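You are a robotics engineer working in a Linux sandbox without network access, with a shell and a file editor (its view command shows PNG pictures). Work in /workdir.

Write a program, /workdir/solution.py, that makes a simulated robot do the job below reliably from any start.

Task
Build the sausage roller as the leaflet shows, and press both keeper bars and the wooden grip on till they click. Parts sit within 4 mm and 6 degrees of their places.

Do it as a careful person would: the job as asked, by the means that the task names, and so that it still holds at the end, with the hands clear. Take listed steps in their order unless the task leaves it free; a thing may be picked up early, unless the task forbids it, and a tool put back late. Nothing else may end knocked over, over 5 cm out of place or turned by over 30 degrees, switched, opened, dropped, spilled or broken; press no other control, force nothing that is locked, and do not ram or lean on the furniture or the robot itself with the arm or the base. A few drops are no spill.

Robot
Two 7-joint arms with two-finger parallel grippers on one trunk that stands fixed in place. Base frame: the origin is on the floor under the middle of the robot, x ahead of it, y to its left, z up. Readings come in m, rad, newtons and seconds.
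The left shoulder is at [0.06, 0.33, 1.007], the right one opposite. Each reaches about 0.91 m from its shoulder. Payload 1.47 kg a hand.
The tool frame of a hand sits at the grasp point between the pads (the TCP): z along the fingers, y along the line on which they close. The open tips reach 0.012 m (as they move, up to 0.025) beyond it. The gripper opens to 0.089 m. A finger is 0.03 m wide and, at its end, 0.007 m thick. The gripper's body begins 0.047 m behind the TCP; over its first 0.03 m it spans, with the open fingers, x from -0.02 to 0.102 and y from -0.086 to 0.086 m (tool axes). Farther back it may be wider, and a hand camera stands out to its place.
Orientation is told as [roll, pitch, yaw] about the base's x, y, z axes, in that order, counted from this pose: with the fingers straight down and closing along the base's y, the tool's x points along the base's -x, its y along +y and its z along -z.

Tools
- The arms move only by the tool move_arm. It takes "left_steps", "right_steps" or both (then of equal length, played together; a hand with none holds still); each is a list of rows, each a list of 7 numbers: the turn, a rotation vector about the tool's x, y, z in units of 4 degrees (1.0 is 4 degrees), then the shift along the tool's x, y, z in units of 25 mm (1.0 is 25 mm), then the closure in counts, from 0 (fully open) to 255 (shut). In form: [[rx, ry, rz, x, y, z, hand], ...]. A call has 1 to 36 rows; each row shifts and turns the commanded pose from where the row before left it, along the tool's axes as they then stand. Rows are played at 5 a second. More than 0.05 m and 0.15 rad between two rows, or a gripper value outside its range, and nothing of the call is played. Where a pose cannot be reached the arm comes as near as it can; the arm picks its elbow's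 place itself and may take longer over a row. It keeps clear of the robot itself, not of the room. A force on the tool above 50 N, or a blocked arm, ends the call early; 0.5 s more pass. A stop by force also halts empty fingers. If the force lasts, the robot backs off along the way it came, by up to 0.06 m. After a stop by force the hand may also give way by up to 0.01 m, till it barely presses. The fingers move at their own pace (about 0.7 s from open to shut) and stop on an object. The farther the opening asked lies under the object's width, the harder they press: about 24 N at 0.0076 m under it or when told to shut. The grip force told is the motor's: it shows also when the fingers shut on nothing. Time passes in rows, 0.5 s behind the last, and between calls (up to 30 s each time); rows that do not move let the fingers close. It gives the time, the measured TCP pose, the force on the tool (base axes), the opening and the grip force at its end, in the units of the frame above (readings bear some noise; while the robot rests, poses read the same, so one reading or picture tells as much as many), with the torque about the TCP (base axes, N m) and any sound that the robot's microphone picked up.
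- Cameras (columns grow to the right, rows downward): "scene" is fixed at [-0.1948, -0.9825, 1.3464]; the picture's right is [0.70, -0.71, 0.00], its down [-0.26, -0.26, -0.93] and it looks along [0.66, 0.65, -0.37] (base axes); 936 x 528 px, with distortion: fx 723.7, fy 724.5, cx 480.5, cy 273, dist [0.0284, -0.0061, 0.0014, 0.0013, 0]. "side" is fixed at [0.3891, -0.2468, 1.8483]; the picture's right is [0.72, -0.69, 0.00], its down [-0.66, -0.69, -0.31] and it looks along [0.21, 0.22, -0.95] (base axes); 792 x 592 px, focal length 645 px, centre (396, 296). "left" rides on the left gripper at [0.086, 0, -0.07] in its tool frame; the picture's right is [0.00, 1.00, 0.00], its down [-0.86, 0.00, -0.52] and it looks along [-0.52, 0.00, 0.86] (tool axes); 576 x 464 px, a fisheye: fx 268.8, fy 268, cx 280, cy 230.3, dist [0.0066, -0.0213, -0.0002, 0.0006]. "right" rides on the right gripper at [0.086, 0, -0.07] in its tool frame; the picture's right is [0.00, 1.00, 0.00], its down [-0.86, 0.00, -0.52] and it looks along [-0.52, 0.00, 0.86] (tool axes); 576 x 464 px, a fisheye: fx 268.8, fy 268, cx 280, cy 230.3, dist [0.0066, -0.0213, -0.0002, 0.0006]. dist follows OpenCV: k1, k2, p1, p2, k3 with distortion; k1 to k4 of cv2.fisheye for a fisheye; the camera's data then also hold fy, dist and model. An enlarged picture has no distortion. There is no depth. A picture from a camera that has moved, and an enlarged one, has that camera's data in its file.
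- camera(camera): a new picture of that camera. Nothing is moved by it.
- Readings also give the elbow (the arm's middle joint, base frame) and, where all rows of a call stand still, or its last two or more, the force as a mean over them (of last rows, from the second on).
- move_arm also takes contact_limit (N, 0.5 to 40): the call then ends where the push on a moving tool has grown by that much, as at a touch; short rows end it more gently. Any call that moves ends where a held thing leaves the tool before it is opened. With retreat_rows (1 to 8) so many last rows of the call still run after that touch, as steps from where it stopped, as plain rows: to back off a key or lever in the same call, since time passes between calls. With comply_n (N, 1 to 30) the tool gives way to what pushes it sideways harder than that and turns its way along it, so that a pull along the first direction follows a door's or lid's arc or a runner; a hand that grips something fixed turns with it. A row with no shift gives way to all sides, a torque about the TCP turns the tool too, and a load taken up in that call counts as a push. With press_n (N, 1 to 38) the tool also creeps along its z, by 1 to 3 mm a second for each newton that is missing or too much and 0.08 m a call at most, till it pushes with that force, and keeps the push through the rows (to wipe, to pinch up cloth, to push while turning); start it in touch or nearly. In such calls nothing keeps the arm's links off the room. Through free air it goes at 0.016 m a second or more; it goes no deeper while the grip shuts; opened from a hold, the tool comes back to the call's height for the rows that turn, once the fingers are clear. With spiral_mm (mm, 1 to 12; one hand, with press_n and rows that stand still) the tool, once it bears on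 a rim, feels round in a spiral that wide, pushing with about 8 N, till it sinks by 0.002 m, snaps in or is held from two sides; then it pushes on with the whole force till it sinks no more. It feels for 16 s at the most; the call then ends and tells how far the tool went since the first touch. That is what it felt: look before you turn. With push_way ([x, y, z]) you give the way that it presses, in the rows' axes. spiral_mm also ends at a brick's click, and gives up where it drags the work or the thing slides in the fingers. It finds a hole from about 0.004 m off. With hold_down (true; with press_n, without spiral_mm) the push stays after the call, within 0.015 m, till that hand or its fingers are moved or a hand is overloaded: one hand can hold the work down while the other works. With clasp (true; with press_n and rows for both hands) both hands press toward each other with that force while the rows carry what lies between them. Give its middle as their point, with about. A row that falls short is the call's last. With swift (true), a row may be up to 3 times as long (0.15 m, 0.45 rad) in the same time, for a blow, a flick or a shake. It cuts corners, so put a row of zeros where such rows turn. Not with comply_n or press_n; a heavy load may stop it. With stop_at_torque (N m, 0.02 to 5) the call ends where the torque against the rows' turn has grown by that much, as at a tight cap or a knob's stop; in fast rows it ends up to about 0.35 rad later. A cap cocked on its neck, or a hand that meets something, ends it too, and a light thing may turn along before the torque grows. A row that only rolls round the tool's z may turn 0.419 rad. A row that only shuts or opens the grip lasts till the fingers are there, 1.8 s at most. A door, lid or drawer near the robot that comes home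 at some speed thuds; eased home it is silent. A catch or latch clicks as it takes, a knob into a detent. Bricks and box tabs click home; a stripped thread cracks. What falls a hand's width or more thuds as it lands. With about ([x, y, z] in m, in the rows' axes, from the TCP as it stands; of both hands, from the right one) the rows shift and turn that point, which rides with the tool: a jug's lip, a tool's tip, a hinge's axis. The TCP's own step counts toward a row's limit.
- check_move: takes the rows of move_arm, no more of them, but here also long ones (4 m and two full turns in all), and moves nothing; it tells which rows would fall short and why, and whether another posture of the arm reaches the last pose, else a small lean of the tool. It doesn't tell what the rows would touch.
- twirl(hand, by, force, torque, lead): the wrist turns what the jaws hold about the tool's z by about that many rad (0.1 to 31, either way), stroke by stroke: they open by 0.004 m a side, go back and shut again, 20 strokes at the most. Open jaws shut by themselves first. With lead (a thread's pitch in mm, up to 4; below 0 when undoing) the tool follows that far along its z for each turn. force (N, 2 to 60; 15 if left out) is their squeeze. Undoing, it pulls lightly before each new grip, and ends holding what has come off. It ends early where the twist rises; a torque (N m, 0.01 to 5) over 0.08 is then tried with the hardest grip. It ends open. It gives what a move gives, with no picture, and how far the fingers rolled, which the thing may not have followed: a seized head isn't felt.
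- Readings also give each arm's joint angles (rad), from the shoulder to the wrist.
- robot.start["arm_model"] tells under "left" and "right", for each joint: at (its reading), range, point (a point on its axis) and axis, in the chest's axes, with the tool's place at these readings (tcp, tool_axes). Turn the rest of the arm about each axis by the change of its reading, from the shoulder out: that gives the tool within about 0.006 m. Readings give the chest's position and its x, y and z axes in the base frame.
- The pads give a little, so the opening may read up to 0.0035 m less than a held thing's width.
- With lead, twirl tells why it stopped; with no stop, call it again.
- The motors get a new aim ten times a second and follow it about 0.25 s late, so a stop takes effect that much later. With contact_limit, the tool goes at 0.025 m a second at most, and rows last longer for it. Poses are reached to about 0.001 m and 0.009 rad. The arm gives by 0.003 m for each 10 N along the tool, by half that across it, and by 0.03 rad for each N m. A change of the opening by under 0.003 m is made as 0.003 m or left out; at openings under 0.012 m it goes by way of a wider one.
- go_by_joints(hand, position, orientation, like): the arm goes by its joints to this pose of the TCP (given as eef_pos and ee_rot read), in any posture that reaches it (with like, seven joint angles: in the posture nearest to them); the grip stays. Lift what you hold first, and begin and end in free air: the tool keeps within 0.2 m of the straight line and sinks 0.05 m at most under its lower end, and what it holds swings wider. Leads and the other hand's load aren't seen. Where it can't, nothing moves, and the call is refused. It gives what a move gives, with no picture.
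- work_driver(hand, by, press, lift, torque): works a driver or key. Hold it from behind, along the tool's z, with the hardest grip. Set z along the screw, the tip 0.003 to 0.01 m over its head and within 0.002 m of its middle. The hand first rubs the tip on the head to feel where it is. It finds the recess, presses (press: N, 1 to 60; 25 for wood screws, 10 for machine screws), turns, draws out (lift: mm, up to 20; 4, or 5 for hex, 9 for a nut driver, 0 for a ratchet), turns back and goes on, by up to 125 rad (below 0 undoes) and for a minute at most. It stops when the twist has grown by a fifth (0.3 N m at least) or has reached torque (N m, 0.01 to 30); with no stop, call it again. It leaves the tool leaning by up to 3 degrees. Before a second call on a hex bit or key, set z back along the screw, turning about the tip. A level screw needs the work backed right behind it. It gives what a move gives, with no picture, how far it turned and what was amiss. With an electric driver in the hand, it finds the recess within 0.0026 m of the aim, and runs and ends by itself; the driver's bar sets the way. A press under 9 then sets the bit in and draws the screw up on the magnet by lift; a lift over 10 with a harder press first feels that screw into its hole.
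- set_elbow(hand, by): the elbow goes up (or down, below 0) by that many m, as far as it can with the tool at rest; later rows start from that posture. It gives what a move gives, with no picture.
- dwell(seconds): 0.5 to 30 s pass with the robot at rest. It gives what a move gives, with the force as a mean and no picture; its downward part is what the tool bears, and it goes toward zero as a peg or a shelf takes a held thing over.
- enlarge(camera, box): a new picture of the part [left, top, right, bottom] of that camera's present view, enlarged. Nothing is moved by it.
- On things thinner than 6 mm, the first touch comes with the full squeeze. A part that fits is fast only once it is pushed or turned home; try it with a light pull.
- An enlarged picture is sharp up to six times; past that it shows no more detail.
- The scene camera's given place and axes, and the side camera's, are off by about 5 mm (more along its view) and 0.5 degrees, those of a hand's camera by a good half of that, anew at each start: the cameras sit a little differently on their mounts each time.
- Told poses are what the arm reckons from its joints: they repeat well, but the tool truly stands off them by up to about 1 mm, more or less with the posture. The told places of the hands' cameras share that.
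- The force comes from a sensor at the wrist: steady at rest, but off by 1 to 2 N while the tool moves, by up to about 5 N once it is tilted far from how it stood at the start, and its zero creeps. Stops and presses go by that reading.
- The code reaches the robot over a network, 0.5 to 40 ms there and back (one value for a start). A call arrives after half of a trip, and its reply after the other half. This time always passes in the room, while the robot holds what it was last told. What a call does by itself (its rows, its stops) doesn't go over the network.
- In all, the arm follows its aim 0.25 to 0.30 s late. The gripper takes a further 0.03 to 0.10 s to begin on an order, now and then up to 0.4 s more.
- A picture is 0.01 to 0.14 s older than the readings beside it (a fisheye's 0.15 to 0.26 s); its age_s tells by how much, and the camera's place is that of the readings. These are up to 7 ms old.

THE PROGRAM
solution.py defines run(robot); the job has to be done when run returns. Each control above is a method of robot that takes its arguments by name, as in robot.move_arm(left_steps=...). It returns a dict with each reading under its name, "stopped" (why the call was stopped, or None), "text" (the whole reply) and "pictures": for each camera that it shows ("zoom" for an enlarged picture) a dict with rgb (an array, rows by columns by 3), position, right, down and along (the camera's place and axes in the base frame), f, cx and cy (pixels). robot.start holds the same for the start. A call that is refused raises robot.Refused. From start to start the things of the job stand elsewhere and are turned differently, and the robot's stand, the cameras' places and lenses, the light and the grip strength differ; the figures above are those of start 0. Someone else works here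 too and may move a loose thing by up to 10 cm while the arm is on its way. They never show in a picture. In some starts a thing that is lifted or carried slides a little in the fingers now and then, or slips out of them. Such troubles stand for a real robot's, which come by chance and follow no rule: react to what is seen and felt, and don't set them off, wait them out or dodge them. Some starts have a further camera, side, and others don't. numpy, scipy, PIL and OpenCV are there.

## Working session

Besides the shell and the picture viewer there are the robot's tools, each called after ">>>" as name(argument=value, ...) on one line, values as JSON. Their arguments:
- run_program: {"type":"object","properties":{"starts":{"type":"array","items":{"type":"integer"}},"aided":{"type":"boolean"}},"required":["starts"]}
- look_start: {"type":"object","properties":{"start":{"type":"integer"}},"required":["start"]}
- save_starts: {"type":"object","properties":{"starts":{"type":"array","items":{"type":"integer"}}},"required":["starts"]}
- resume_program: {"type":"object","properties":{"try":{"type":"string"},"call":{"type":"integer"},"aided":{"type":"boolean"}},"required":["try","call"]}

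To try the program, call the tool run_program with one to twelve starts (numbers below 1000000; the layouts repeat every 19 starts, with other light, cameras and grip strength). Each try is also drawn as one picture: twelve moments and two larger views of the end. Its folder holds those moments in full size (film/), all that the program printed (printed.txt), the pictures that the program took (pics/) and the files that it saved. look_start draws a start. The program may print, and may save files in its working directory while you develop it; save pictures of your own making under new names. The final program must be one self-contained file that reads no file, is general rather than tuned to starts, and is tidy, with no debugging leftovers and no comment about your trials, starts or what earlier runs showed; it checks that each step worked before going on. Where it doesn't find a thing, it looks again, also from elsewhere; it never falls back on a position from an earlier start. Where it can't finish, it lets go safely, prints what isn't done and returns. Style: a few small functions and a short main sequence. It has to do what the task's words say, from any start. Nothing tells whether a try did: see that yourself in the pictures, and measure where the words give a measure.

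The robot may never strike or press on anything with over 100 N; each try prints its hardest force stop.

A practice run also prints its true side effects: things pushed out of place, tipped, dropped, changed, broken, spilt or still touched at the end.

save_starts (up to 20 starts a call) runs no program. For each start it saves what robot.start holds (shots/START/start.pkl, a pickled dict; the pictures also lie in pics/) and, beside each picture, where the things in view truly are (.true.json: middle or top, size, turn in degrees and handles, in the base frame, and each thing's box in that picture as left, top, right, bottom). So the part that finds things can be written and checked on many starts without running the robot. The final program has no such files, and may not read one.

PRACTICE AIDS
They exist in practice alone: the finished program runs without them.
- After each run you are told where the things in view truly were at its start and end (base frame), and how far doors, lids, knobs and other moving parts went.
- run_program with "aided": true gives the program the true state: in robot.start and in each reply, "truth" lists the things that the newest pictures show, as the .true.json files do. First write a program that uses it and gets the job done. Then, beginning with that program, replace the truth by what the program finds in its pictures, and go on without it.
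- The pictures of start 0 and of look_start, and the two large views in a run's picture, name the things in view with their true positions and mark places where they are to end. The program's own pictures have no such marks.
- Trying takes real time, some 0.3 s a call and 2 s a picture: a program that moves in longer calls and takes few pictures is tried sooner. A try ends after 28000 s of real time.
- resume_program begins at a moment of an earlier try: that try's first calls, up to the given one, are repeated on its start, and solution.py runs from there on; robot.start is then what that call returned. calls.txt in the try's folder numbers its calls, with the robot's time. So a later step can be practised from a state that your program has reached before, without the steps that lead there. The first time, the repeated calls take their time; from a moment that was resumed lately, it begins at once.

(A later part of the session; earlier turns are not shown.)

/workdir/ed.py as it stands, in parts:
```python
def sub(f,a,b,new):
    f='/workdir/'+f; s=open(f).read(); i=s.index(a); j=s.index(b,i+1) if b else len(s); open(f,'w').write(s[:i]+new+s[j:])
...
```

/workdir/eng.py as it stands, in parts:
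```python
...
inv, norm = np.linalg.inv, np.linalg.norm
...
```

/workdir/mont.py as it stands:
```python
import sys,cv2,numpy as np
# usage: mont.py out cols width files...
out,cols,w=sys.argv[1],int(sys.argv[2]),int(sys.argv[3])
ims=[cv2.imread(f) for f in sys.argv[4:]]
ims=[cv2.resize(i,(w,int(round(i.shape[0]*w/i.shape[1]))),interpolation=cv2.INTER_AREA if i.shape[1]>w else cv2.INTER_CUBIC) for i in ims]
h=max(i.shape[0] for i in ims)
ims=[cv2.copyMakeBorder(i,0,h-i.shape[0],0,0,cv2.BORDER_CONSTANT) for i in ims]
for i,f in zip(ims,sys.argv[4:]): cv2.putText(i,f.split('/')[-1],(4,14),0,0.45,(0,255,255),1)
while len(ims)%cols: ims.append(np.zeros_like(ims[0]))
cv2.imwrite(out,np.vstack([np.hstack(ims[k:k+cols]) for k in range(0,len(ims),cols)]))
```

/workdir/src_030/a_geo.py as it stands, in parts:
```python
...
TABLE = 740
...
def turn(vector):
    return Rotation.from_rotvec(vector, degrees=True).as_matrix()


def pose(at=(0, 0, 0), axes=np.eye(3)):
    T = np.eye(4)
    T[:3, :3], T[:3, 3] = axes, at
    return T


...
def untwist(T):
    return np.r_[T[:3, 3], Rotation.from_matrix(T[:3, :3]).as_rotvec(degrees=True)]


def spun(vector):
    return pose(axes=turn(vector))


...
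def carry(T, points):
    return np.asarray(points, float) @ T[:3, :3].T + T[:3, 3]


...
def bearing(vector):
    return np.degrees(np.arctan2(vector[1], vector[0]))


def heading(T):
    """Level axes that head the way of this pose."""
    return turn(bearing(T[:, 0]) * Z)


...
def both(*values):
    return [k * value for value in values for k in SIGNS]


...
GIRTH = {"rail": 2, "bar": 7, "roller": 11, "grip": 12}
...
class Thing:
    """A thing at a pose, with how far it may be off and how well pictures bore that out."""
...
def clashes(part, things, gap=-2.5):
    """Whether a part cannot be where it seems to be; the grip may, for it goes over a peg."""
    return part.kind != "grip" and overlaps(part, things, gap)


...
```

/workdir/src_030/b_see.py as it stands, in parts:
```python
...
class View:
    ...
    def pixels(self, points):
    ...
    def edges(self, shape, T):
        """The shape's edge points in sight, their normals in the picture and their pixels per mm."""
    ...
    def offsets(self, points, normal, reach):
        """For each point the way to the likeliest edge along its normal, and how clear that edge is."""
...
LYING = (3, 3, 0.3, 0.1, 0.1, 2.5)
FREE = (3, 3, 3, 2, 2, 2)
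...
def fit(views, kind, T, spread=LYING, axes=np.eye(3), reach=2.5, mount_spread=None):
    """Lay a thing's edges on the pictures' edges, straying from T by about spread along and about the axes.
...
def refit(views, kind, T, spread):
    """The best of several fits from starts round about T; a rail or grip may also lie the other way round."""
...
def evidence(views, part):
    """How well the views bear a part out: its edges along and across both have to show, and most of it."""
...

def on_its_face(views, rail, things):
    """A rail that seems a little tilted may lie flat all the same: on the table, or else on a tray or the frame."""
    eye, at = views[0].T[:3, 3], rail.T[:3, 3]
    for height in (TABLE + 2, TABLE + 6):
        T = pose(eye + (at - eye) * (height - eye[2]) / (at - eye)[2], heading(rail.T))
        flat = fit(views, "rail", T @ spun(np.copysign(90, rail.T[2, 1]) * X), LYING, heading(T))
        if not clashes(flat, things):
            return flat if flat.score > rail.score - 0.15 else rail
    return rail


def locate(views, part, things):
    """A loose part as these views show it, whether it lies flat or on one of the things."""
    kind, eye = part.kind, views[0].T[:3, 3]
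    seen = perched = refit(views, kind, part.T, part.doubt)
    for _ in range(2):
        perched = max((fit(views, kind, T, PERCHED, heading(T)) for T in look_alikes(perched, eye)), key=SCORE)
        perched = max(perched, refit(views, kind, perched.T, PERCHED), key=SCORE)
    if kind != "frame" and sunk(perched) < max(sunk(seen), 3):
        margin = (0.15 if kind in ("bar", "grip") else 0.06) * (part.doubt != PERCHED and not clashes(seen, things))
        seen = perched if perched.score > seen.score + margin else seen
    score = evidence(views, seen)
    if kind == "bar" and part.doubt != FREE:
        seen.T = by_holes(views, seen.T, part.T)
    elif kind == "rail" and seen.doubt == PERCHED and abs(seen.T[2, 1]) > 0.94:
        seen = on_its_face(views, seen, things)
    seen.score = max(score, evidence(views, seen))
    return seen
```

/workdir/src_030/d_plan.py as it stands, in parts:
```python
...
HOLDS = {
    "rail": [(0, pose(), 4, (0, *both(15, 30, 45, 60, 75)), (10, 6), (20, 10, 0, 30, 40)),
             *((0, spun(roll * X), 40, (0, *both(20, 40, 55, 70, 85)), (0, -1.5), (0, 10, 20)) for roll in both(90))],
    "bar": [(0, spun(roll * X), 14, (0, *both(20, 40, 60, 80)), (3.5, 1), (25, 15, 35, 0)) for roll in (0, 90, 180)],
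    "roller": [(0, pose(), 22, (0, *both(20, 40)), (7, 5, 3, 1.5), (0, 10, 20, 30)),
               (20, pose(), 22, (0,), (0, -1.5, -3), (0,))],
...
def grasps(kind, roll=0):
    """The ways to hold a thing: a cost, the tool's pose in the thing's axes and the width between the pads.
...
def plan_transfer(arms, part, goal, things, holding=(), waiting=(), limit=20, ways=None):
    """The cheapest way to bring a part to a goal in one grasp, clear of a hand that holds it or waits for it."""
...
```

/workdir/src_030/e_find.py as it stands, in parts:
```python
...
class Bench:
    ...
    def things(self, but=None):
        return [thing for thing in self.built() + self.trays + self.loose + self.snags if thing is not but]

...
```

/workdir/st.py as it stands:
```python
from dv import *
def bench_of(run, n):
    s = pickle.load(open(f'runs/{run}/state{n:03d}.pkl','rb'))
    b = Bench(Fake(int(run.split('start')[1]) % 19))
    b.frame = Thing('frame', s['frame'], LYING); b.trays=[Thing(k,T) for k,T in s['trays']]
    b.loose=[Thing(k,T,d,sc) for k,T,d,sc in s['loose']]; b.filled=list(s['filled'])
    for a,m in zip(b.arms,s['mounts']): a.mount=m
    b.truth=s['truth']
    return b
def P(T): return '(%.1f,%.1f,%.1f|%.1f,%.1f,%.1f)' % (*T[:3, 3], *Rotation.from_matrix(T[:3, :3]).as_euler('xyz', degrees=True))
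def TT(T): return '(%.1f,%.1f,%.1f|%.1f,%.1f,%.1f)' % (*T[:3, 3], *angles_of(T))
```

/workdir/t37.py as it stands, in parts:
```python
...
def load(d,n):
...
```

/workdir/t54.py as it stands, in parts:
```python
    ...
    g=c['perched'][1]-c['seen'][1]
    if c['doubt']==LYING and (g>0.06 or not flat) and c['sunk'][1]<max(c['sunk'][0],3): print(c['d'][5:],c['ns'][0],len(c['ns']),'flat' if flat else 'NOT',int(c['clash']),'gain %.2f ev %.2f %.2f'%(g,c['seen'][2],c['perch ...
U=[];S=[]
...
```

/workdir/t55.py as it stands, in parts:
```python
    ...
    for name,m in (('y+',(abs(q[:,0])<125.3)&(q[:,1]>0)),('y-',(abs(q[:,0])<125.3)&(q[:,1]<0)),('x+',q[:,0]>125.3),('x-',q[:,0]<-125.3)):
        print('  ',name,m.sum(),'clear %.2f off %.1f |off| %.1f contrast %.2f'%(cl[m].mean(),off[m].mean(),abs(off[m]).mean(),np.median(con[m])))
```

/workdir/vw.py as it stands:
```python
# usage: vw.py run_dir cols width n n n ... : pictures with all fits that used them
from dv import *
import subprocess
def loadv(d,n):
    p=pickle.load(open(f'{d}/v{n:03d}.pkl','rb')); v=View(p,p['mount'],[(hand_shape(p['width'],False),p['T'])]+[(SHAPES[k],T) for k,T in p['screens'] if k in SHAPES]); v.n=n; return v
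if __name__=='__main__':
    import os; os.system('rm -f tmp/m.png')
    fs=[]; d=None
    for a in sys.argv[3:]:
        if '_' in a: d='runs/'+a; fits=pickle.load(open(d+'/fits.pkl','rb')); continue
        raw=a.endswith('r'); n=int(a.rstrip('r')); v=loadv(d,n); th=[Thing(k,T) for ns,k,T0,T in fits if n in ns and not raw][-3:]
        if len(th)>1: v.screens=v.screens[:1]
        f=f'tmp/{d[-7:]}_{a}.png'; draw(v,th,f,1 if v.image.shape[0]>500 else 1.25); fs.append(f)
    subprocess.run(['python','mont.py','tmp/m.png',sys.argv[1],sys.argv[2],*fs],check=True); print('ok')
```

```bash
cd /workdir && for f in $(grep -l 'SLIDE roller' runs/0[12]*/log.txt runs/032*/log.txt); do echo == $f; grep -v '    fit\|evidence\|detect' $f | awk '/^SLIDE roller/{s=1;print substr($0,1,60)} s&&/^DRAG/{print "DRAG"} s&&/short/&&!q{print;q=1} s&&/conta20/{print prev; print substr($0,1,80)} {prev=substr($0,1,80)} s&&/^LOOSE/{match($0,/roller\([^)]*\)/); print "  then", substr($0,RSTART,RLENGTH); s=0;q=0}' | head -6; done 2>/dev/null | head -80
```

```text
== runs/019_start1/log.txt
SLIDE roller(880.6,-391.9,750.4|-0.1,0.1,77.4) #213
  #222 t335 r n2 (870.4,-389.1,776.8|24.9,-0.3,-102.6) w19.2 F[-0.3 -0.8  1.3] q
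  #223 t340 r n27 (829.1,-387.0,780.9|25.5,-0.2,-102.4) w12.7 F[-0.4 -1.1  0.5] 
  then roller(876.4,-398.3,750.5|-0.1,0.1,77.3)
SLIDE roller(876.4,-398.3,750.5|-0.1,0.1,77.3) #244
  #251 t416 r n2 (865.3,-394.6,777.0|24.9,-0.6,-102.6) w18.8 F[-0.5 -0.9  1. ] q
== runs/019_start15/log.txt
SLIDE roller(905.1,-360.9,750.7|0.1,-0.1,89.8) #219
  #227 t355 r n2 (889.2,-360.2,772.8|-35.0,-0.2,89.8) w21.7 F[-0.1 -0.2  0.2] q0
  #228 t361 r n27 (830.8,-359.6,774.0|-35.0,-0.3,89.8) w21.7 F[ 0.2 -0.1  0. ] q
  then roller(830.3,-360.8,751.0|0.0,-0.0,89.8)
== runs/023_start39/log.txt
SLIDE roller(880.5,-393.4,750.4|-0.1,0.1,77.3) #220
    short 0.7
  #227 t390 r n2 (870.8,-390.2,778.1|25.3,-0.1,-102.5) w17.9 F[-1.1 -0.6  2.8] q
  #228 t391 r n36 (863.3,-394.7,780.7|25.8,-0.2,-102.5) w13.3 F[-0.1 -0.3  1.6] 
  then roller(906.9,-403.1,750.4|-0.1,0.1,77.2)
SLIDE roller(906.9,-403.1,750.4|-0.1,0.1,77.2) #254
== runs/024_start53/log.txt
SLIDE roller(903.9,-360.5,750.6|0.1,-0.1,89.7) #210
    short 3.1
  #217 t420 r n2 (891.1,-359.6,770.5|-35.3,0.0,89.8) w21.8 F[-0.6 -0.4  2.8] q7,
  #218 t426 r n28 (827.9,-359.2,770.3|-35.4,-0.1,89.8) w21.8 F[ 1.6 -0.2  3.6] q
  then roller(861.7,-360.4,750.5|0.1,-0.1,89.6)
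== runs/024_start58/log.txt
SLIDE roller(882.5,-392.1,750.4|0.1,-0.1,77.6) #223
    short 1.7
  #230 t398 r n2 (874.0,-389.0,771.0|29.8,-0.1,-102.3) w22.0 F[-0.7  0.   2.4] q
  #231 t406 r n36 (799.3,-435.7,771.3|29.6,-0.2,-102.3) w21.6 F[-0.4  0.  -0.6] 
  #231 t406 r n36 (799.3,-435.7,771.3|29.6,-0.2,-102.3) w21.6 F[-0.4  0.  -0.6] 
  #232 t407 r n6 (790.7,-440.6,771.2|29.6,-0.2,-102.3) w21.6 F[-0.4 -0.1 -0.1] q
== runs/028_start64/log.txt
SLIDE roller(857.9,44.5,750.9|0.0,-0.0,73.2) #231
  then roller(567.3,-263.6,752.8|0.1,0.2,91.4)
== runs/032_start110/log.txt
SLIDE roller(904.8,-361.4,750.5|0.1,-0.1,89.8) #217
    short 3.6
  #224 t403 r n2 (888.4,-360.6,772.4|-34.9,-0.2,89.6) w21.2 F[ 0.  -0.2  0.3] q4
  #225 t409 r n28 (824.9,-359.5,772.3|-34.8,-0.2,89.6) w21.2 F[-0.8 -0.5  0.1] q
  then roller(821.0,-361.3,750.4|-0.1,0.1,89.3)
SLIDE roller(821.0,-361.3,750.4|-0.1,0.1,89.3) #251
== runs/032_start115/log.txt
SLIDE roller(880.8,-392.5,750.7|0.0,0.0,77.5) #226
    short 1.9
  #233 t398 r n2 (872.9,-390.2,770.1|24.7,0.0,-102.5) w22.1 F[-0.6 -0.4 -0.4] q3
  #234 t406 r n36 (799.0,-435.4,769.7|24.8,0.0,-102.4) w22.1 F[-0.1  0.2  1.3] q
  #234 t406 r n36 (799.0,-435.4,769.7|24.8,0.0,-102.4) w22.1 F[-0.1  0.2  1.3] q
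  #235 t407 r n3 (796.5,-437.4,769.8|24.9,0.0,-102.5) w22.1 F[ 0.7 -0.9  1.7] q6
== runs/032_start121/log.txt
SLIDE roller(943.0,81.0,750.7|0.1,-0.1,5.4) #224
DRAG
  then roller(570.0,-264.2,751.0|-11.0,-2.0,91.2)
```

```bash
cd /workdir && export OMP_NUM_THREADS=1 && cat > t75.py <<'EOF'
from st import *
import time
b = bench_of('032_start110', 251)
r = [p for p in b.loose if p.kind=='roller'][0]; others = b.things(r)
print([ (t.kind,P(t.T)) for t in b.trays])
arm=b.arms[1]
base=list(HOLDS['roller'])
for name,holds in (('old',base),('new',[(0, pose(), 22, (0, *both(20, 40, 55)), (7, 5, 3, 1.5), (0, 10, 20, 30)),(20, pose(), 22, (0,*both(30,55)), (0, -1.5, -3), (0,))])):
    HOLDS['roller']=holds; grasps.cache_clear()
    for dx in (-2,0,3,6,10,15,20,30,40,50,60,70):
        m=Thing('roller',pose([dx,0,0])@r.T); t=time.time()
        p=plan_transfer([arm],m,m.T,others,limit=45)
        print(name,'x %.0f'%m.T[0,3], p and ('%.1f'%p.cost, TT(p.take), np.round((inv(p.take)@m.T)[:3,3],1), p.opening), '%.1fs'%(time.time()-t))
EOF
python t75.py; grep -m3 -A3 'w2[012].*conta8' runs/032_start114/log.txt | cut -c1-110 | head -8
```

```text
[('rail tray', '(656.5,298.4,740.0|0.0,0.0,7.1)'), ('roller tray', '(661.1,-340.6,740.0|0.0,0.0,6.1)')]
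old x 819 None 4.7s
old x 821 None 4.7s
old x 824 ('22.1', '(820.0,-325.4,775.3|10.3,9.7,-89.0)', array([-39.6,   0. ,  18.8]), 27.0) 4.6s
old x 827 None 5.7s
old x 831 ('14.9', '(825.9,-321.2,771.1|-15.1,0.1,89.3)', array([40. ,  0. , 21.5]), 27.0) 4.8s
old x 836 ('12.5', '(830.4,-361.2,771.1|-15.1,0.1,89.3)', array([ 0. ,  0. , 21.5]), 27.0) 3.5s
old x 841 ('13.0', '(835.4,-361.2,771.1|-15.1,0.1,89.3)', array([ 0. ,  0. , 21.5]), 27.0) 3.8s
old x 851 ('16.6', '(843.1,-361.1,772.0|-20.1,0.1,89.3)', array([-0.,  0., 23.]), 27.0) 5.5s
old x 861 ('17.6', '(853.1,-361.1,772.0|-20.1,0.1,89.3)', array([ 0.,  0., 23.]), 27.0) 5.5s
old x 871 ('29.1', '(859.3,-361.1,775.3|-25.1,0.1,89.3)', array([ 0. ,  0. , 27.5]), 32) 5.8s
old x 881 ('30.1', '(869.3,-361.1,775.3|-25.1,0.1,89.3)', array([ 0. ,  0. , 27.5]), 32) 5.6s
old x 891 ('32.4', '(877.2,-361.1,774.2|-30.1,0.1,89.3)', array([ 0. , -0. , 27.5]), 27.0) 5.1s
new x 819 None 8.5s
new x 821 None 8.0s
new x 824 ('22.1', '(820.0,-325.4,775.3|10.3,9.7,-89.0)', array([-39.6,   0. ,  18.8]), 27.0) 7.1s
new x 827 ('21.2', '(821.1,-297.8,774.9|-16.0,19.4,83.8)', array([50.8, -0. , 45.6]), 27.0) 7.9s
new x 831 ('14.9', '(825.9,-321.2,771.1|-15.1,0.1,89.3)', array([40. ,  0. , 21.5]), 27.0) 6.5s
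new x 836 ('12.5', '(830.4,-361.2,771.1|-15.1,0.1,89.3)', array([ 0. ,  0. , 21.5]), 27.0) 4.0s
new x 841 ('13.0', '(835.4,-361.2,771.1|-15.1,0.1,89.3)', array([ 0. ,  0. , 21.5]), 27.0) 4.4s
new x 851 ('16.6', '(843.1,-361.1,772.0|-20.1,0.1,89.3)', array([-0.,  0., 23.]), 27.0) 7.1s
new x 861 ('17.6', '(853.1,-361.1,772.0|-20.1,0.1,89.3)', array([ 0.,  0., 23.]), 27.0) 7.4s
new x 871 ('29.1', '(859.3,-361.1,775.3|-25.1,0.1,89.3)', array([ 0. ,  0. , 27.5]), 32) 7.7s
new x 881 ('30.1', '(869.3,-361.1,775.3|-25.1,0.1,89.3)', array([ 0. ,  0. , 27.5]), 32) 7.2s
new x 891 ('32.4', '(877.2,-361.1,774.2|-30.1,0.1,89.3)', array([ 0. , -0. , 27.5]), 27.0) 6.8s
  #122 t229 r n4 (558.9,-355.3,797.5|0.5,0.1,98.2) w21.8 F[ 0.2 -0.4 -1.5] q-4,20,2,121,-1,39,80 conta8   
  #123 t235 r n28 (738.5,25.4,849.2|25.3,0.0,-100.7) w21.8 F[ 0.2  0.  -1.1] q19,58,22,57,-44,53,-26    
  #124 t238 r n7 (739.0,25.2,816.9|25.2,0.0,-100.7) w21.8 F[ 0.1 -0.2 -1.2] q20,60,21,57,-45,50,-25 conta8   
ALIGN roller #124
    fit [125, 126, 127] roller (747.4,22.9,800.7|25.2,-0.9,-101.2) moved [ 0.82  0.96 -0.1   0.   -1.04 -0.02]
    fit [125, 126, 127] roller (747.5,22.9,800.6|25.2,-1.0,-101.2) moved [ 0.02  0.04 -0.1   0.   -0.05  0.02]
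--
  #128 t239 r n3 (738.3,26.1,809.8|25.0,0.9,-99.9) w21.5 F[ 0.5 -0.1 -0.9] q19,60,21,59,-45,48,-25 conta8   
```

```bash
cd /workdir && grep -v '    fit\|evidence' runs/032_start119/log.txt | awk '/INSTALL bar/{c++} c>=1' | awk '/#372/{exit} 1' | grep -v 'locate.*roller\|locate.*grip\|detect.*grip\|refit' | grep 'bar\|TROUBLE\|SCAN\|#29[0-9] \|short' | cut -c1-170 | head -60
```

```text
INSTALL bar #288
PICK bar(709.8,256.9,758.9|10.1,-2.6,4.6) #288
  #290 t459 r n17 (572.5,-349.7,980.5|-0.2,24.9,-179.9) w88.4 F[-0.2 -0.2 -0.3] q36,-9,-38,132,-8,30,3    
  #291 t461 l n11 (678.6,243.2,822.5|-11.6,27.1,180.0) w29.7 F[ 1.2 -0.1 -0.5] q27,30,-18,112,-27,16,40    
    locate [292, 293, 294] bar (710.3,252.8,760.0|11.3,4.3,4.6) from (709.8,256.9,758.9|10.1,-2.6,4.6) 0.79 P
  #295 t468 l n4 (692.4,241.3,813.1|-12.0,20.2,179.5) w29.7 F[ 1.  -0.2 -0.6] q21,33,-11,103,-20,27,31 conta8   
  #296 t471 l n13 (702.1,247.6,785.3|-12.0,20.2,179.5) w29.7 F[ 0.4 -0.3 -0.4] q20,38,-11,101,-20,24,31 conta5   
    short -0.4
  #297 t472 l n2 (702.2,247.0,786.0|-12.0,20.2,179.5) w5.6 F[ 0.8 -1.   0.2] q20,38,-11,101,-20,24,31    
TROUBLE the grasp missed a bar
  #298 t473 l n1 (702.1,247.1,785.9|-12.0,20.2,179.5) w5.6 F[ 0.9 -1.4  0.4] q20,38,-11,101,-20,24,31    
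  #299 t474 l n2 (702.1,247.1,785.9|-12.0,20.2,179.5) w13.5 F[ 0.7 -0.1 -0.4] q20,38,-11,101,-20,24,31    
SCAN #312
    detect 314 bar [0] (710,257,751|4)0.91 (717,300,751|4)0.87 (661,296,751|4)0.68 (650,253,751|4)0.57 (774,261,751|4)0.54 (781,304,751|4)0.52
    locate [315] bar (709.3,256.2,751.4|0.0,0.1,3.6) from (709.5,256.5,750.8|0.0,0.0,3.6) 0.78 
    locate [316] bar (707.3,299.5,756.6|0.6,2.8,3.2) from (717.4,299.7,750.9|0.0,0.0,3.7) 0.93 P
    locate [317] bar (650.4,252.4,751.4|90.0,-0.1,3.7) from (649.7,252.9,751.0|0.0,-0.0,3.6) 0.46 
    locate [318] bar (749.4,271.8,792.1|86.3,8.7,1.0) from (774.2,260.7,751.0|0.0,0.0,3.6) 0.33 P
SCAN #319
    detect 321 bar [0] (698,-123,747|176)0.59 (766,-117,747|175)0.53
    locate [322] bar (706.4,-111.5,746.7|0.0,-0.2,174.3) from (697.5,-122.5,747.0|0.0,0.0,175.9) 0.65 
SCAN #322
    detect 324 bar [0] (654,253,751|4)0.67 (702,-106,747|172)0.60 (719,243,751|4)0.59 (747,56,747|174)0.57 (741,161,747|4)0.51
    locate [325] bar (657.1,253.0,751.3|-90.0,0.1,3.7) from (654.3,253.3,751.0|0.0,-0.0,3.7) 0.53 
    locate [326] bar (718.8,242.5,750.9|-90.0,0.0,3.4) from (719.4,243.3,750.9|-0.0,0.0,3.7) 0.66 
    locate [327] bar (729.9,159.6,746.7|0.0,-0.1,3.7) from (741.0,160.9,747.0|0.0,-0.0,3.8) 0.43 
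SCAN #327
    detect 329 bar (10, 20, 30, 40, 50) (711,252,757|2)0.84 (682,245,795|3)0.81 (711,245,769|2)0.70 (719,58,776|174)0.69 (699,234,778|4)0.69 (685,224,790|3)0.69 (738,59,7
    locate [330] bar (710.2,254.3,753.7|7.8,3.2,5.9) from (710.7,252.2,756.9|2.7,-1.8,2.2) 0.94 P
    locate [331] bar (684.7,238.8,802.2|5.4,4.5,7.1) from (681.6,244.8,794.9|0.2,-0.3,3.3) 0.92 P
    locate [332] bar (700.5,236.3,775.5|3.2,-0.4,3.0) from (698.6,234.4,777.9|0.3,1.0,4.2) 0.67 P
    locate [333] bar (675.3,214.7,800.4|82.1,-2.4,1.7) from (685.0,224.0,790.1|-0.5,-1.1,2.7) 0.70 P
    locate [334] bar (612.3,241.4,793.7|-86.2,-4.4,-0.0) from (603.0,241.7,792.9|-0.2,-1.9,1.8) 0.65 P
    locate [335] bar (642.2,252.0,751.0|91.6,-0.5,3.3) from (645.4,247.3,758.1|2.0,-1.2,2.9) 0.55 P
SCAN #337
    detect 339 bar (10, 20, 30, 40, 50) (704,-124,764|-0)0.74 (692,-122,764|173)0.72 (693,-127,770|176)0.71 (673,-140,790|176)0.71 (706,-138,783|174)0.67 (707,-139,785|-2
    locate [340] bar (695.4,-122.6,763.5|4.0,-8.7,-179.8) from (691.5,-122.5,763.8|-0.1,0.6,173.5) 0.81 P
    locate [341] bar (683.6,-165.7,824.7|-91.2,-17.3,-173.3) from (672.7,-140.2,790.1|-1.5,-2.1,175.6) 0.68 P
    locate [342] bar (710.3,-158.5,810.6|88.0,-8.4,-179.9) from (706.0,-138.1,782.5|-1.4,-0.3,174.2) 0.73 P
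    locate [343] bar (680.3,-156.9,812.9|-90.2,-12.2,-177.2) from (675.0,-150.3,804.3|-0.9,0.6,173.8) 0.70 P
    locate [344] bar (740.2,-151.9,797.1|2.6,-5.5,177.8) from (739.1,-155.8,803.2|0.3,-2.7,175.8) 0.66 P
    locate [345] bar (744.6,-164.6,829.5|-87.3,1.2,172.7) from (749.0,-150.7,794.2|-1.2,2.6,172.6) 0.64 P
SCAN #345
    detect 347 bar (10, 20, 30, 40, 50) (702,261,767|2)0.92 (699,301,765|3)0.92 (708,300,755|2)0.91 (711,260,761|4)0.90 (701,304,777|3)0.89 (703,264,777|3)0.87 (702,305,7
    locate [348] bar (705.2,263.5,773.1|6.9,8.5,1.2) from (701.8,261.3,767.2|-1.5,4.2,2.4) 0.88 P
    locate [349] bar (709.4,259.8,759.5|10.6,-2.5,4.4) from (711.0,260.0,760.7|-0.7,-0.9,3.9) 0.81 P
    locate [350] bar (676.2,306.4,802.0|-88.6,4.8,3.0) from (679.2,304.7,793.2|-4.0,6.3,2.8) 0.87 P
    locate [351] bar (676.6,270.3,803.5|81.6,4.1,2.5) from (684.4,265.1,802.8|0.5,-0.1,3.6) 0.91 P
    locate [352] bar (668.5,264.7,784.9|-88.3,-2.7,4.4) from (651.3,256.6,762.0|-0.8,-3.0,4.6) 0.55 P
    locate [353] bar (638.0,265.3,793.7|-90.1,0.3,3.5) from (636.5,259.1,773.6|-1.8,0.9,3.4) 0.53 P
SCAN #353
    detect 355 bar [0, 10, 20, 30, 40, 50] (679,-114,789|174)0.72 (693,-112,757|174)0.69 (712,-119,798|173)0.69 (693,-106,747|171)0.66 (695,-114,769|174)0.66 (702,-115,77
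    locate [356] bar (672.8,-114.2,791.5|1.3,-0.2,173.8) from (678.8,-114.5,789.4|1.1,-1.4,174.0) 0.82 P
    locate [357] bar (694.6,-111.6,751.2|-5.9,3.0,173.2) from (693.1,-112.4,756.8|-0.6,1.3,173.7) 0.70 P
    locate [358] bar (723.8,-120.6,797.7|0.0,-1.6,174.2) from (711.9,-119.2,798.3|0.1,2.6,173.3) 0.76 P
    locate [359] bar (714.3,-115.2,772.9|-1.3,-2.6,174.2) from (701.9,-115.2,778.6|3.6,-0.7,173.9) 0.72 P
    locate [360] bar (650.0,-114.4,809.5|-3.8,2.5,173.5) from (642.5,-111.9,799.8|-0.5,0.7,173.6) 0.87 P
LOOSE [0, 1, 2, 3, 4, 5, 6] grip(607.4,206.5,756.8|0.3,-3.5,-59.2)0.69 bar(707.3,299.5,756.6|0.6,2.8,3.2)0.90P bar(650.0,-114.4,809.5|-3.8,2.5,173.5)0.84P
INSTALL bar #362
PICK bar(650.0,-114.4,809.5|-3.8,2.5,173.5) #362
```

```bash
cd /workdir && awk '/ENTER_BAR #273/{s=1} /PRESS_HOME/{if(s)exit} s' runs/032_start123/log.txt | grep -v evidence | grep -v 'fit.*holes' | cut -c1-150 | head -90
```

```text
ENTER_BAR #273
ALIGN bar #273
    fit [274, 275, 276] bar (671.9,-72.2,819.9|0.0,0.2,2.7) moved [-0.28 -0.71  0.62  0.03  0.2  -0.05] 0.86
    fit [274, 275, 276] bar (671.8,-72.3,820.0|0.0,0.3,2.7) moved [-0.03 -0.03  0.13 -0.    0.05  0.01] 0.86
    fit [274, 275, 276] frame (669.0,10.4,740.3|-0.1,0.0,-87.4) moved [-0.    0.52  0.29 -0.09  0.01 -0.11] 0.83
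    astray 4.9 10.1
  #277 t465 l n4 (662.8,-66.8,835.5|-0.1,25.1,-177.4) w14.0 F[-0.5  0.7 -1.5] q42,45,-8,80,-17,36,52 conta8   
    fit [278, 279, 280] bar (672.2,-67.0,810.2|0.1,0.1,2.7) moved [-0.42 -0.69  0.25 -0.02 -0.12  0.06] 0.85
    fit [278, 279, 280] bar (672.2,-67.0,810.3|0.1,0.1,2.7) moved [-0.07 -0.03  0.1  -0.01  0.01  0.01] 0.85
    fit [278, 279, 280] frame (668.7,10.1,740.4|-0.0,0.0,-87.4) moved [ 0.29 -0.32  0.39 -0.03  0.04  0.  ] 0.84
    astray 1.0 0.2
  #281 t467 l n3 (662.8,-66.9,835.8|-0.1,25.1,-177.4) w14.0 F[-0.3  0.3 -1.6] q42,45,-8,80,-17,36,52 conta8   
  #282 t468 l n3 (663.0,-68.3,835.5|-0.1,25.1,-177.4) w14.0 F[-0.4  0.6 -1.7] q42,45,-8,79,-17,36,52 conta8   
  #283 t469 l n3 (663.1,-68.3,835.6|0.0,25.1,-177.4) w14.0 F[-0.8  0.8 -1.5] q42,45,-8,79,-17,36,52 conta8   
  #284 t471 l n9 (663.1,-68.1,828.0|0.0,25.2,-177.4) w14.0 F[ 0.   0.2 -0.2] q42,46,-8,79,-17,35,53 conta6 stopped in row 7 (left hand): TOUCH  
    short 10.9
    fit [285, 286, 287] frame (668.6,10.1,740.3|-0.0,0.0,-87.3) moved [ 0.03 -0.05  0.33 -0.03  0.04  0.04] 0.83
    astray 3.5 11.5
    fit [285, 286, 287] bar (673.3,-68.3,801.3|0.0,-0.0,2.7) moved [ 0.76  0.08  0.    0.   -0.    0.  ] 0.86
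    fit [285, 286, 287] bar (673.3,-68.3,801.3|-0.0,-0.0,2.7) moved [-0.   -0.    0.    0.   -0.   -0.01] 0.86
  #288 t473 l n3 (662.0,-71.0,831.6|-0.1,25.1,-177.4) w14.0 F[-0.4  0.4 -1.7] q42,46,-8,79,-17,36,53 conta8   
  #289 t474 l n3 (662.0,-71.0,831.6|-0.1,25.1,-177.4) w14.0 F[-0.4  0.4 -1.9] q42,46,-8,79,-17,36,53 conta8   
  #290 t476 l n3 (662.9,-71.4,831.9|-0.1,25.1,-177.4) w14.0 F[-0.5  0.5 -1.6] q42,46,-8,79,-17,36,53 conta8   
  #291 t477 l n7 (662.5,-72.1,825.6|-0.1,25.0,-177.4) w14.0 F[-0.6  0.5 -1.9] q42,47,-8,79,-17,35,53 conta6 stopped in row 6 (left hand): TOUCH  
    short 6.6
  #292 t479 l n7 (662.5,-72.0,843.3|-0.1,25.1,-177.4) w14.0 F[-0.2  0.3 -1.5] q42,45,-8,78,-17,37,52    
ENTER_BAR #292
ALIGN bar #292
    fit [293, 294, 295] bar (672.6,-72.3,817.9|0.1,0.2,2.6) moved [-0.05 -0.83  1.36  0.03  0.13 -0.04] 0.88
    fit [293, 294, 295] bar (672.6,-72.4,818.0|0.1,0.3,2.6) moved [ 0.02 -0.04  0.11 -0.01  0.06  0.02] 0.88
    fit [293, 294, 295] frame (669.2,10.3,740.1|-0.1,0.0,-87.4) moved [-0.16  0.62  0.13 -0.07  0.01 -0.03] 0.81
    astray 4.7 8.4
  #296 t481 l n3 (662.6,-66.8,836.7|0.3,25.5,-177.2) w14.0 F[-0.3  0.4 -1.6] q42,45,-8,80,-17,35,52 conta8   
    fit [297, 298, 299] bar (672.3,-67.3,811.6|-0.3,-0.3,2.7) moved [-0.6  -0.8   0.09  0.01 -0.25 -0.  ] 0.83
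    fit [297, 298, 299] bar (672.1,-67.3,811.5|-0.3,-0.5,2.7) moved [-0.12 -0.04 -0.09 -0.01 -0.12  0.02] 0.83
    fit [297, 298, 299] frame (669.1,10.2,740.3|-0.0,0.0,-87.4) moved [ 0.04 -0.15  0.32 -0.04  0.04 -0.  ] 0.81
    astray 0.8 2.3
  #300 t482 l n3 (663.6,-67.5,836.1|0.0,25.0,-177.4) w14.0 F[-0.2  0.4 -1.5] q42,45,-8,79,-17,36,52 conta8   
  #301 t484 l n9 (664.2,-67.7,827.8|0.0,25.2,-177.4) w14.0 F[ 0.   0.3 -0.5] q42,46,-8,79,-17,35,52 conta6 stopped in row 7 (left hand): TOUCH  
    short 10.5
    fit [302, 303, 304] frame (668.9,10.1,740.1|-0.1,0.0,-87.3) moved [ 0.15 -0.15  0.12 -0.06  0.03  0.01] 0.83
    astray 3.9 12.0
    fit [302, 303, 304] bar (674.5,-68.0,801.1|-0.0,-0.0,2.6) moved [ 0.84  0.04  0.   -0.   -0.   -0.01] 0.87
    fit [302, 303, 304] bar (674.5,-68.0,801.1|-0.0,0.0,2.6) moved [ 0.   -0.02  0.    0.   -0.   -0.03] 0.87
  #305 t486 l n3 (661.6,-71.6,831.4|0.0,25.0,-177.4) w14.0 F[-0.4  0.6 -1.6] q42,46,-8,79,-17,36,53 conta8   
  #306 t488 l n3 (661.7,-71.6,831.5|0.0,25.0,-177.4) w14.0 F[-0.2  0.6 -1.8] q42,46,-8,79,-17,36,53 conta8   
  #307 t489 l n3 (662.4,-70.8,832.0|0.0,25.0,-177.4) w14.0 F[-0.3  0.5 -1.5] q42,46,-8,79,-17,36,52 conta8   
  #308 t490 l n7 (662.6,-71.3,825.8|-0.1,25.0,-177.4) w14.0 F[-0.6  0.5 -1.8] q42,47,-8,79,-17,35,53 conta6 stopped in row 6 (left hand): TOUCH  
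    short 6.9
  #309 t492 l n7 (662.7,-71.3,843.8|0.0,25.0,-177.4) w14.0 F[-0.6  0.5 -1.9] q42,45,-8,79,-17,37,52    
ENTER_BAR #309
ALIGN bar #309
    fit [310, 311, 312] bar (671.8,-71.1,819.3|0.0,0.5,2.5) moved [-1.05 -0.21  2.23  0.04  0.23 -0.07] 0.84
    fit [310, 311, 312] bar (671.5,-71.1,819.7|0.0,0.5,2.5) moved [-0.3  -0.01  0.38 -0.   -0.    0.01] 0.84
    fit [310, 311, 312] frame (668.9,10.7,740.1|-0.1,0.0,-87.3) moved [-0.63 -0.05  0.05 -0.08  0.    0.02] 0.81
    astray 4.1 10.4
  #313 t494 l n3 (662.7,-67.4,835.0|-0.1,25.7,-177.4) w14.0 F[-0.2  0.5 -1.7] q43,45,-8,80,-17,35,53 conta8   
    fit [314, 315, 316] bar (671.8,-67.6,810.4|0.1,-0.7,2.6) moved [-0.   -0.68 -0.56  0.03 -0.51 -0.04] 0.84
    fit [314, 315, 316] bar (671.8,-67.6,809.9|0.1,-1.0,2.6) moved [-0.06 -0.02 -0.53 -0.   -0.3   0.01] 0.85
    fit [314, 315, 316] frame (668.9,10.2,740.3|-0.0,0.0,-87.4) moved [ 0.51  0.05  0.33 -0.05  0.02 -0.04] 0.82
    astray 0.4 2.0
  #317 t496 l n9 (663.1,-67.6,827.7|-0.1,25.7,-177.4) w14.0 F[-0.9  1.  -0.5] q43,46,-8,80,-17,34,53 conta6 stopped in row 6 (left hand): TOUCH  
    short 11.6
    fit [318, 319, 320] frame (668.8,10.2,740.3|-0.0,0.0,-87.3) moved [-0.06 -0.11  0.3  -0.02  0.05  0.02] 0.85
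    astray 4.1 13.7
    fit [318, 319, 320] bar (673.5,-67.7,801.2|-0.0,-0.0,2.6) moved [ 1.32  0.1   0.   -0.   -0.   -0.06] 0.86
    fit [318, 319, 320] bar (673.5,-67.7,801.2|-0.0,-0.0,2.6) moved [ 0.   -0.01  0.    0.   -0.   -0.02] 0.86
  #321 t498 l n3 (660.5,-71.4,831.5|-0.1,25.7,-177.4) w14.0 F[-0.4  0.2 -1.7] q43,46,-8,80,-17,35,53 conta8   
  #322 t499 l n3 (660.6,-71.4,831.6|-0.1,25.7,-177.4) w14.0 F[-0.3  0.5 -1.4] q43,46,-8,80,-17,35,53 conta8   
  #323 t501 l n7 (661.5,-71.9,820.0|0.0,25.9,-177.3) w14.0 F[0.  0.9 1.5] q43,47,-9,80,-17,34,54 conta6   
    short 1.3
IS_SEATED bar #323
    fit [324, 325, 326] bar (672.2,-72.0,793.1|0.0,-0.3,2.6) moved [-0.5  -0.27  1.9  -0.01 -0.35 -0.07] 0.84
    fit [324, 325, 326] frame (668.9,10.2,740.4|-0.0,0.0,-87.3) moved [-0.    0.11  0.36 -0.04  0.03  0.02] 0.82
    astray 0.8 2.7
LET_GO 22 #326
  #327 t503 l n2 (660.8,-71.7,818.2|-0.4,25.5,-177.5) w21.6 F[-0.2  0.4 -0.2] q43,47,-8,79,-17,34,54    
  #328 t505 l n8 (642.1,-72.8,859.5|-0.4,25.5,-177.5) w21.6 F[-0.2  0.5 -0.7] q45,41,-9,84,-18,37,54    
IS_SEATED bar #328
    fit [329, 330, 331] bar (672.5,-72.1,792.8|0.0,0.0,2.6) moved [-0.35 -0.36  1.53  0.   -0.02 -0.13] 0.87
    fit [329, 330, 331] frame (668.7,10.2,740.2|-0.1,-0.0,-87.4) moved [ 0.01 -0.25  0.23 -0.06 -0.   -0.12] 0.78
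    astray 0.4 1.7
```

```bash
cd /workdir && export OMP_NUM_THREADS=1 && python vw.py 3 520 032_start119 315 316 292 293 294 360
```

```text
ok
```

View /workdir/tmp/m.png

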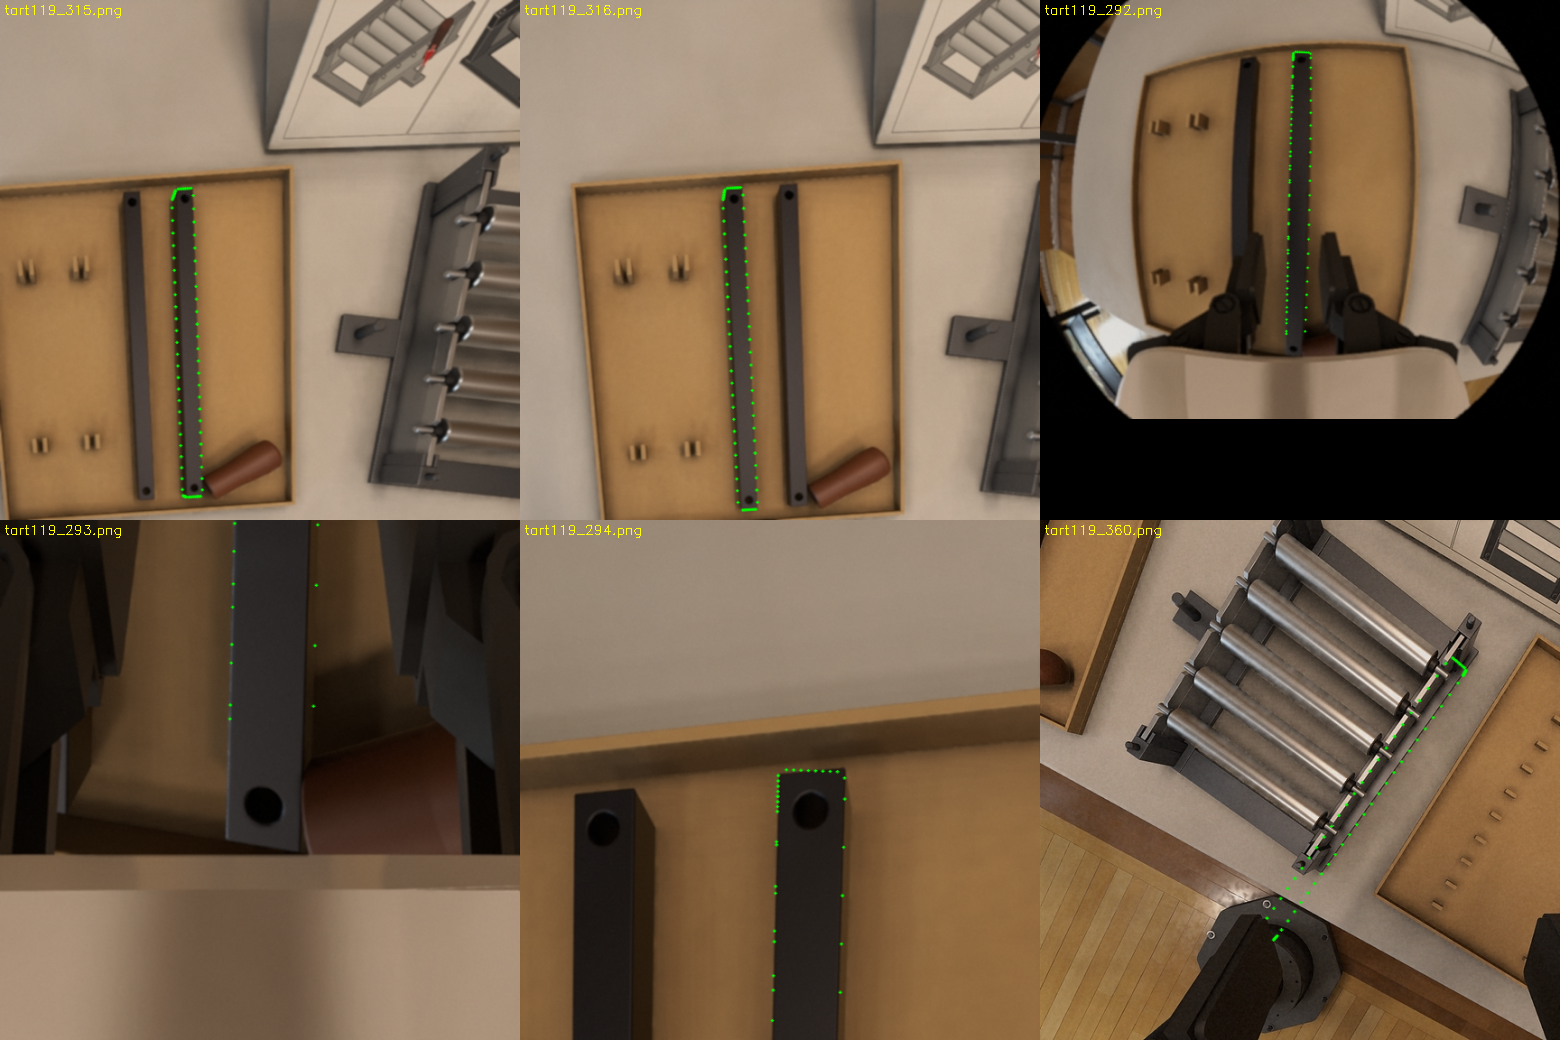

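```bash
cd /workdir && export OMP_NUM_THREADS=1 && grep 'locate.* bar' runs/032_start119/log.txt | head -4 | cut -c1-150; cat > t76.py <<'EOF'
from st import *
from vw import loadv
d='runs/032_start119'
for run,n in (('032_start119',288),('032_start124',300),('032_start118',300)):
    import glob
    f=sorted(glob.glob(f'runs/{run}/state*.pkl'))[-1]; s=pickle.load(open(f,'rb')); print(run,[np.round(untwist(m),2) for m in s['mounts']])
fits=pickle.load(open(d+'/fits.pkl','rb'))
for ns in ([315],[316],[292,293,294]):
    vs=[loadv(d,n) for n in ns]
    y=256 if ns!=[316] else 299.3; x=710 if ns!=[316] else 707
    T=pose([x,y,751],turn(3.8*Z))
    r=refit(vs,'bar',T,LYING); print(ns,'flat',P(r.T),'%.2f ev %.2f'%(r.score,evidence(vs,r)))
    q=fit(vs,'bar',r.T,FREE,heading(r.T)); print('   free',P(q.T),'%.2f ev %.2f'%(q.score,evidence(vs,q)))
    for v in vs:
        pts,nr,sc=v.edges(r.shape,r.T); off,cl=v.offsets(pts,nr,np.maximum(1.5*sc,2)); loc=carry(inv(r.T),pts)
        out=np.sign(((v.pixels(pts)-v.pixels(carry(r.T,loc*[0.9,0,0])))*nr).sum(1))
        for name,m in (('left',(loc[:,1]>6)&(abs(loc[:,0])<124)),('right',(loc[:,1]<-6)&(abs(loc[:,0])<124)),('far',loc[:,0]>125.3),('near',loc[:,0]<-125.3)):
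            if m.any(): print('      ',v.n,name,m.sum(),'out %.2f mm'%np.mean((off*out/sc)[m]),'clear %.2f'%cl[m].mean(),'px/mm %.1f'%sc[m].mean())
EOF
python t76.py
```

```text
    locate [35] bar (709.9,254.0,751.2|0.0,0.1,3.7) from (709.9,254.3,750.8|0.0,0.0,3.7) 0.78 
    locate [36] bar (706.9,298.8,751.1|0.0,0.1,3.7) from (717.6,300.3,750.9|0.0,0.0,3.7) 0.69 
    locate [37] bar (661.0,296.0,751.4|-90.0,0.1,3.5) from (660.8,296.9,751.1|0.0,-0.0,4.0) 0.48 
    locate [38] bar (649.7,250.1,751.3|-90.0,0.1,3.7) from (649.6,250.3,751.0|0.0,-0.0,4.0) 0.41 
032_start119 [array([ 0.81,  0.58, -6.27, -0.12, -0.07,  0.14]), array([ 3.2 , -0.46,  3.1 , -0.11, -0.12,  0.15])]
032_start124 [array([-0.25,  1.82, -1.74,  0.12,  0.12,  0.37]), array([ 3.05, -0.18, -1.88, -0.06, -0.09,  0.05])]
032_start118 [array([-2.69, -1.83,  0.59, -0.19,  0.23,  0.16]), array([-0.57,  1.53, -3.25, -0.15,  0.02, -0.23])]
[315] flat (709.3,256.2,751.5|0.0,0.1,3.6) 0.72 ev 0.79
   free (709.1,256.2,751.8|0.1,-0.1,3.6) 0.72 ev 0.81
       315 left 25 out -0.73 mm clear 0.37 px/mm 1.3
       315 right 25 out 0.04 mm clear 0.97 px/mm 1.3
       315 far 16 out 0.05 mm clear 0.95 px/mm 1.4
       315 near 16 out 0.19 mm clear 0.89 px/mm 1.2
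[316] flat (706.7,298.6,751.5|0.0,0.1,3.6) 0.84 ev 0.89
   free (706.7,298.9,753.4|0.2,0.9,3.5) 0.85 ev 0.93
       316 left 25 out 0.01 mm clear 0.80 px/mm 1.3
       316 right 25 out 0.15 mm clear 0.93 px/mm 1.4
       316 far 16 out 0.10 mm clear 0.97 px/mm 1.4
       316 near 8 out 0.35 mm clear 0.88 px/mm 1.3
[292, 293, 294] flat (710.3,253.5,750.7|-0.0,0.1,3.8) 0.83 ev 0.92
   free (711.6,253.8,749.9|0.1,0.7,4.0) 0.82 ev 0.92
       292 left 23 out 0.19 mm clear 0.96 px/mm 1.5
       292 far 16 out -0.21 mm clear 0.90 px/mm 1.4
       293 left 4 out -0.26 mm clear 0.94 px/mm 6.1
       294 left 5 out -0.19 mm clear 0.97 px/mm 5.3
       294 far 16 out 0.03 mm clear 0.96 px/mm 5.3
```

```bash
cd /workdir && export OMP_NUM_THREADS=1 && cat > t77.py <<'EOF'
# scores of true and false bars in scans
import glob,re,pickle,numpy as np
rows=[]
for d in sorted(glob.glob('runs/02[789]*')+glob.glob('runs/032*')):
    for l in open(d+'/log.txt'):
        m=re.match(r'    locate \[(\d+)\] bar \(([^|]*)\|([^)]*)\) from \S+ (\S+) (P?)',l)
        if not m: continue
        try: tr=pickle.load(open(f'{d}/v{int(m[1]):03d}.pkl','rb'))['truth'] or []
        except FileNotFoundError: continue
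        p=np.array(m[2].split(','),float); a=np.array(m[3].split(','),float)
        ds=[np.linalg.norm(1000*np.array(t['centre'])-p) for t in tr if 'keeper' in t['name']]
        rows.append((d[5:],int(m[1]),min(ds,default=999),float(m[4]),m[5]=='P',abs(abs(a[0])-90)>45,p))
pickle.dump(rows,open('tmp/bars.pkl','wb'))
for P in (False,True):
  for holes in (True,False):
    for name,f in (('true',lambda e:e<6),('near',lambda e:6<=e<15),('false',lambda e:e>=15)):
        s=np.array([r[3] for r in rows if r[4]==P and r[5]==holes and f(r[2])])
        if len(s): print('P' if P else 'flat','holes' if holes else 'none',name,len(s),'low',np.sort(s)[:6],'high',np.sort(s)[-6:])
print([(r[0],r[1],r[3],r[6].round()) for r in rows if r[2]>=15 and not r[4] and r[3]>0.68])
EOF
python t77.py
```

```text
flat holes true 164 low [0.69 0.78 0.78 0.81 0.81 0.82] high [0.98 0.98 0.98 0.98 0.98 0.98]
flat holes near 1 low [0.63] high [0.63]
flat holes false 5 low [0.42 0.43 0.58 0.59 0.65] high [0.42 0.43 0.58 0.59 0.65]
flat none false 12 low [0.13 0.26 0.38 0.41 0.46 0.48] high [0.49 0.52 0.53 0.53 0.53 0.66]
P holes true 2 low [0.93 0.94] high [0.93 0.94]
P holes near 3 low [0.81 0.87 0.94] high [0.81 0.87 0.94]
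P holes false 10 low [0.66 0.67 0.7  0.72 0.76 0.81] high [0.76 0.81 0.82 0.87 0.88 0.92]
P none false 15 low [0.24 0.3  0.33 0.53 0.55 0.55] high [0.7  0.7  0.73 0.86 0.87 0.91]
[]
```

```bash
cd /workdir && cat ed.py && cat > p.py <<'EOF'
from ed import *
sub('b_see.py', 'def on_its_face', 'def locate', '''def on_its_face(views, part, things):
    """A rail or bar that seems a little tilted may lie flat all the same: on the table, a tray or the frame."""
    eye, at, roll = views[0].T[:3, 3], part.T[:3, 3], 90 * round(bearing(part.T[2, [2, 1]]) / 90)
    for floor in (TABLE, TABLE + 4):
        T = pose(eye + (at - eye) * (floor + GIRTH[part.kind] - eye[2]) / (at - eye)[2], heading(part.T))
        flat = refit(views, part.kind, T @ spun(roll * X), LYING)
        if not clashes(flat, things):
            return flat if flat.score > part.score - 0.15 else part
    return part


''')
EOF
sed -n 1,30p ed.py >/dev/null
```

```text
def sub(f,a,b,new):
    f='/workdir/'+f; s=open(f).read(); i=s.index(a); j=s.index(b,i+1) if b else len(s); open(f,'w').write(s[:i]+new+s[j:])
def rep(f,a,b):
    f='/workdir/'+f; s=open(f).read(); assert s.count(a)==1,(s.count(a),a); open(f,'w').write(s.replace(a,b))
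```

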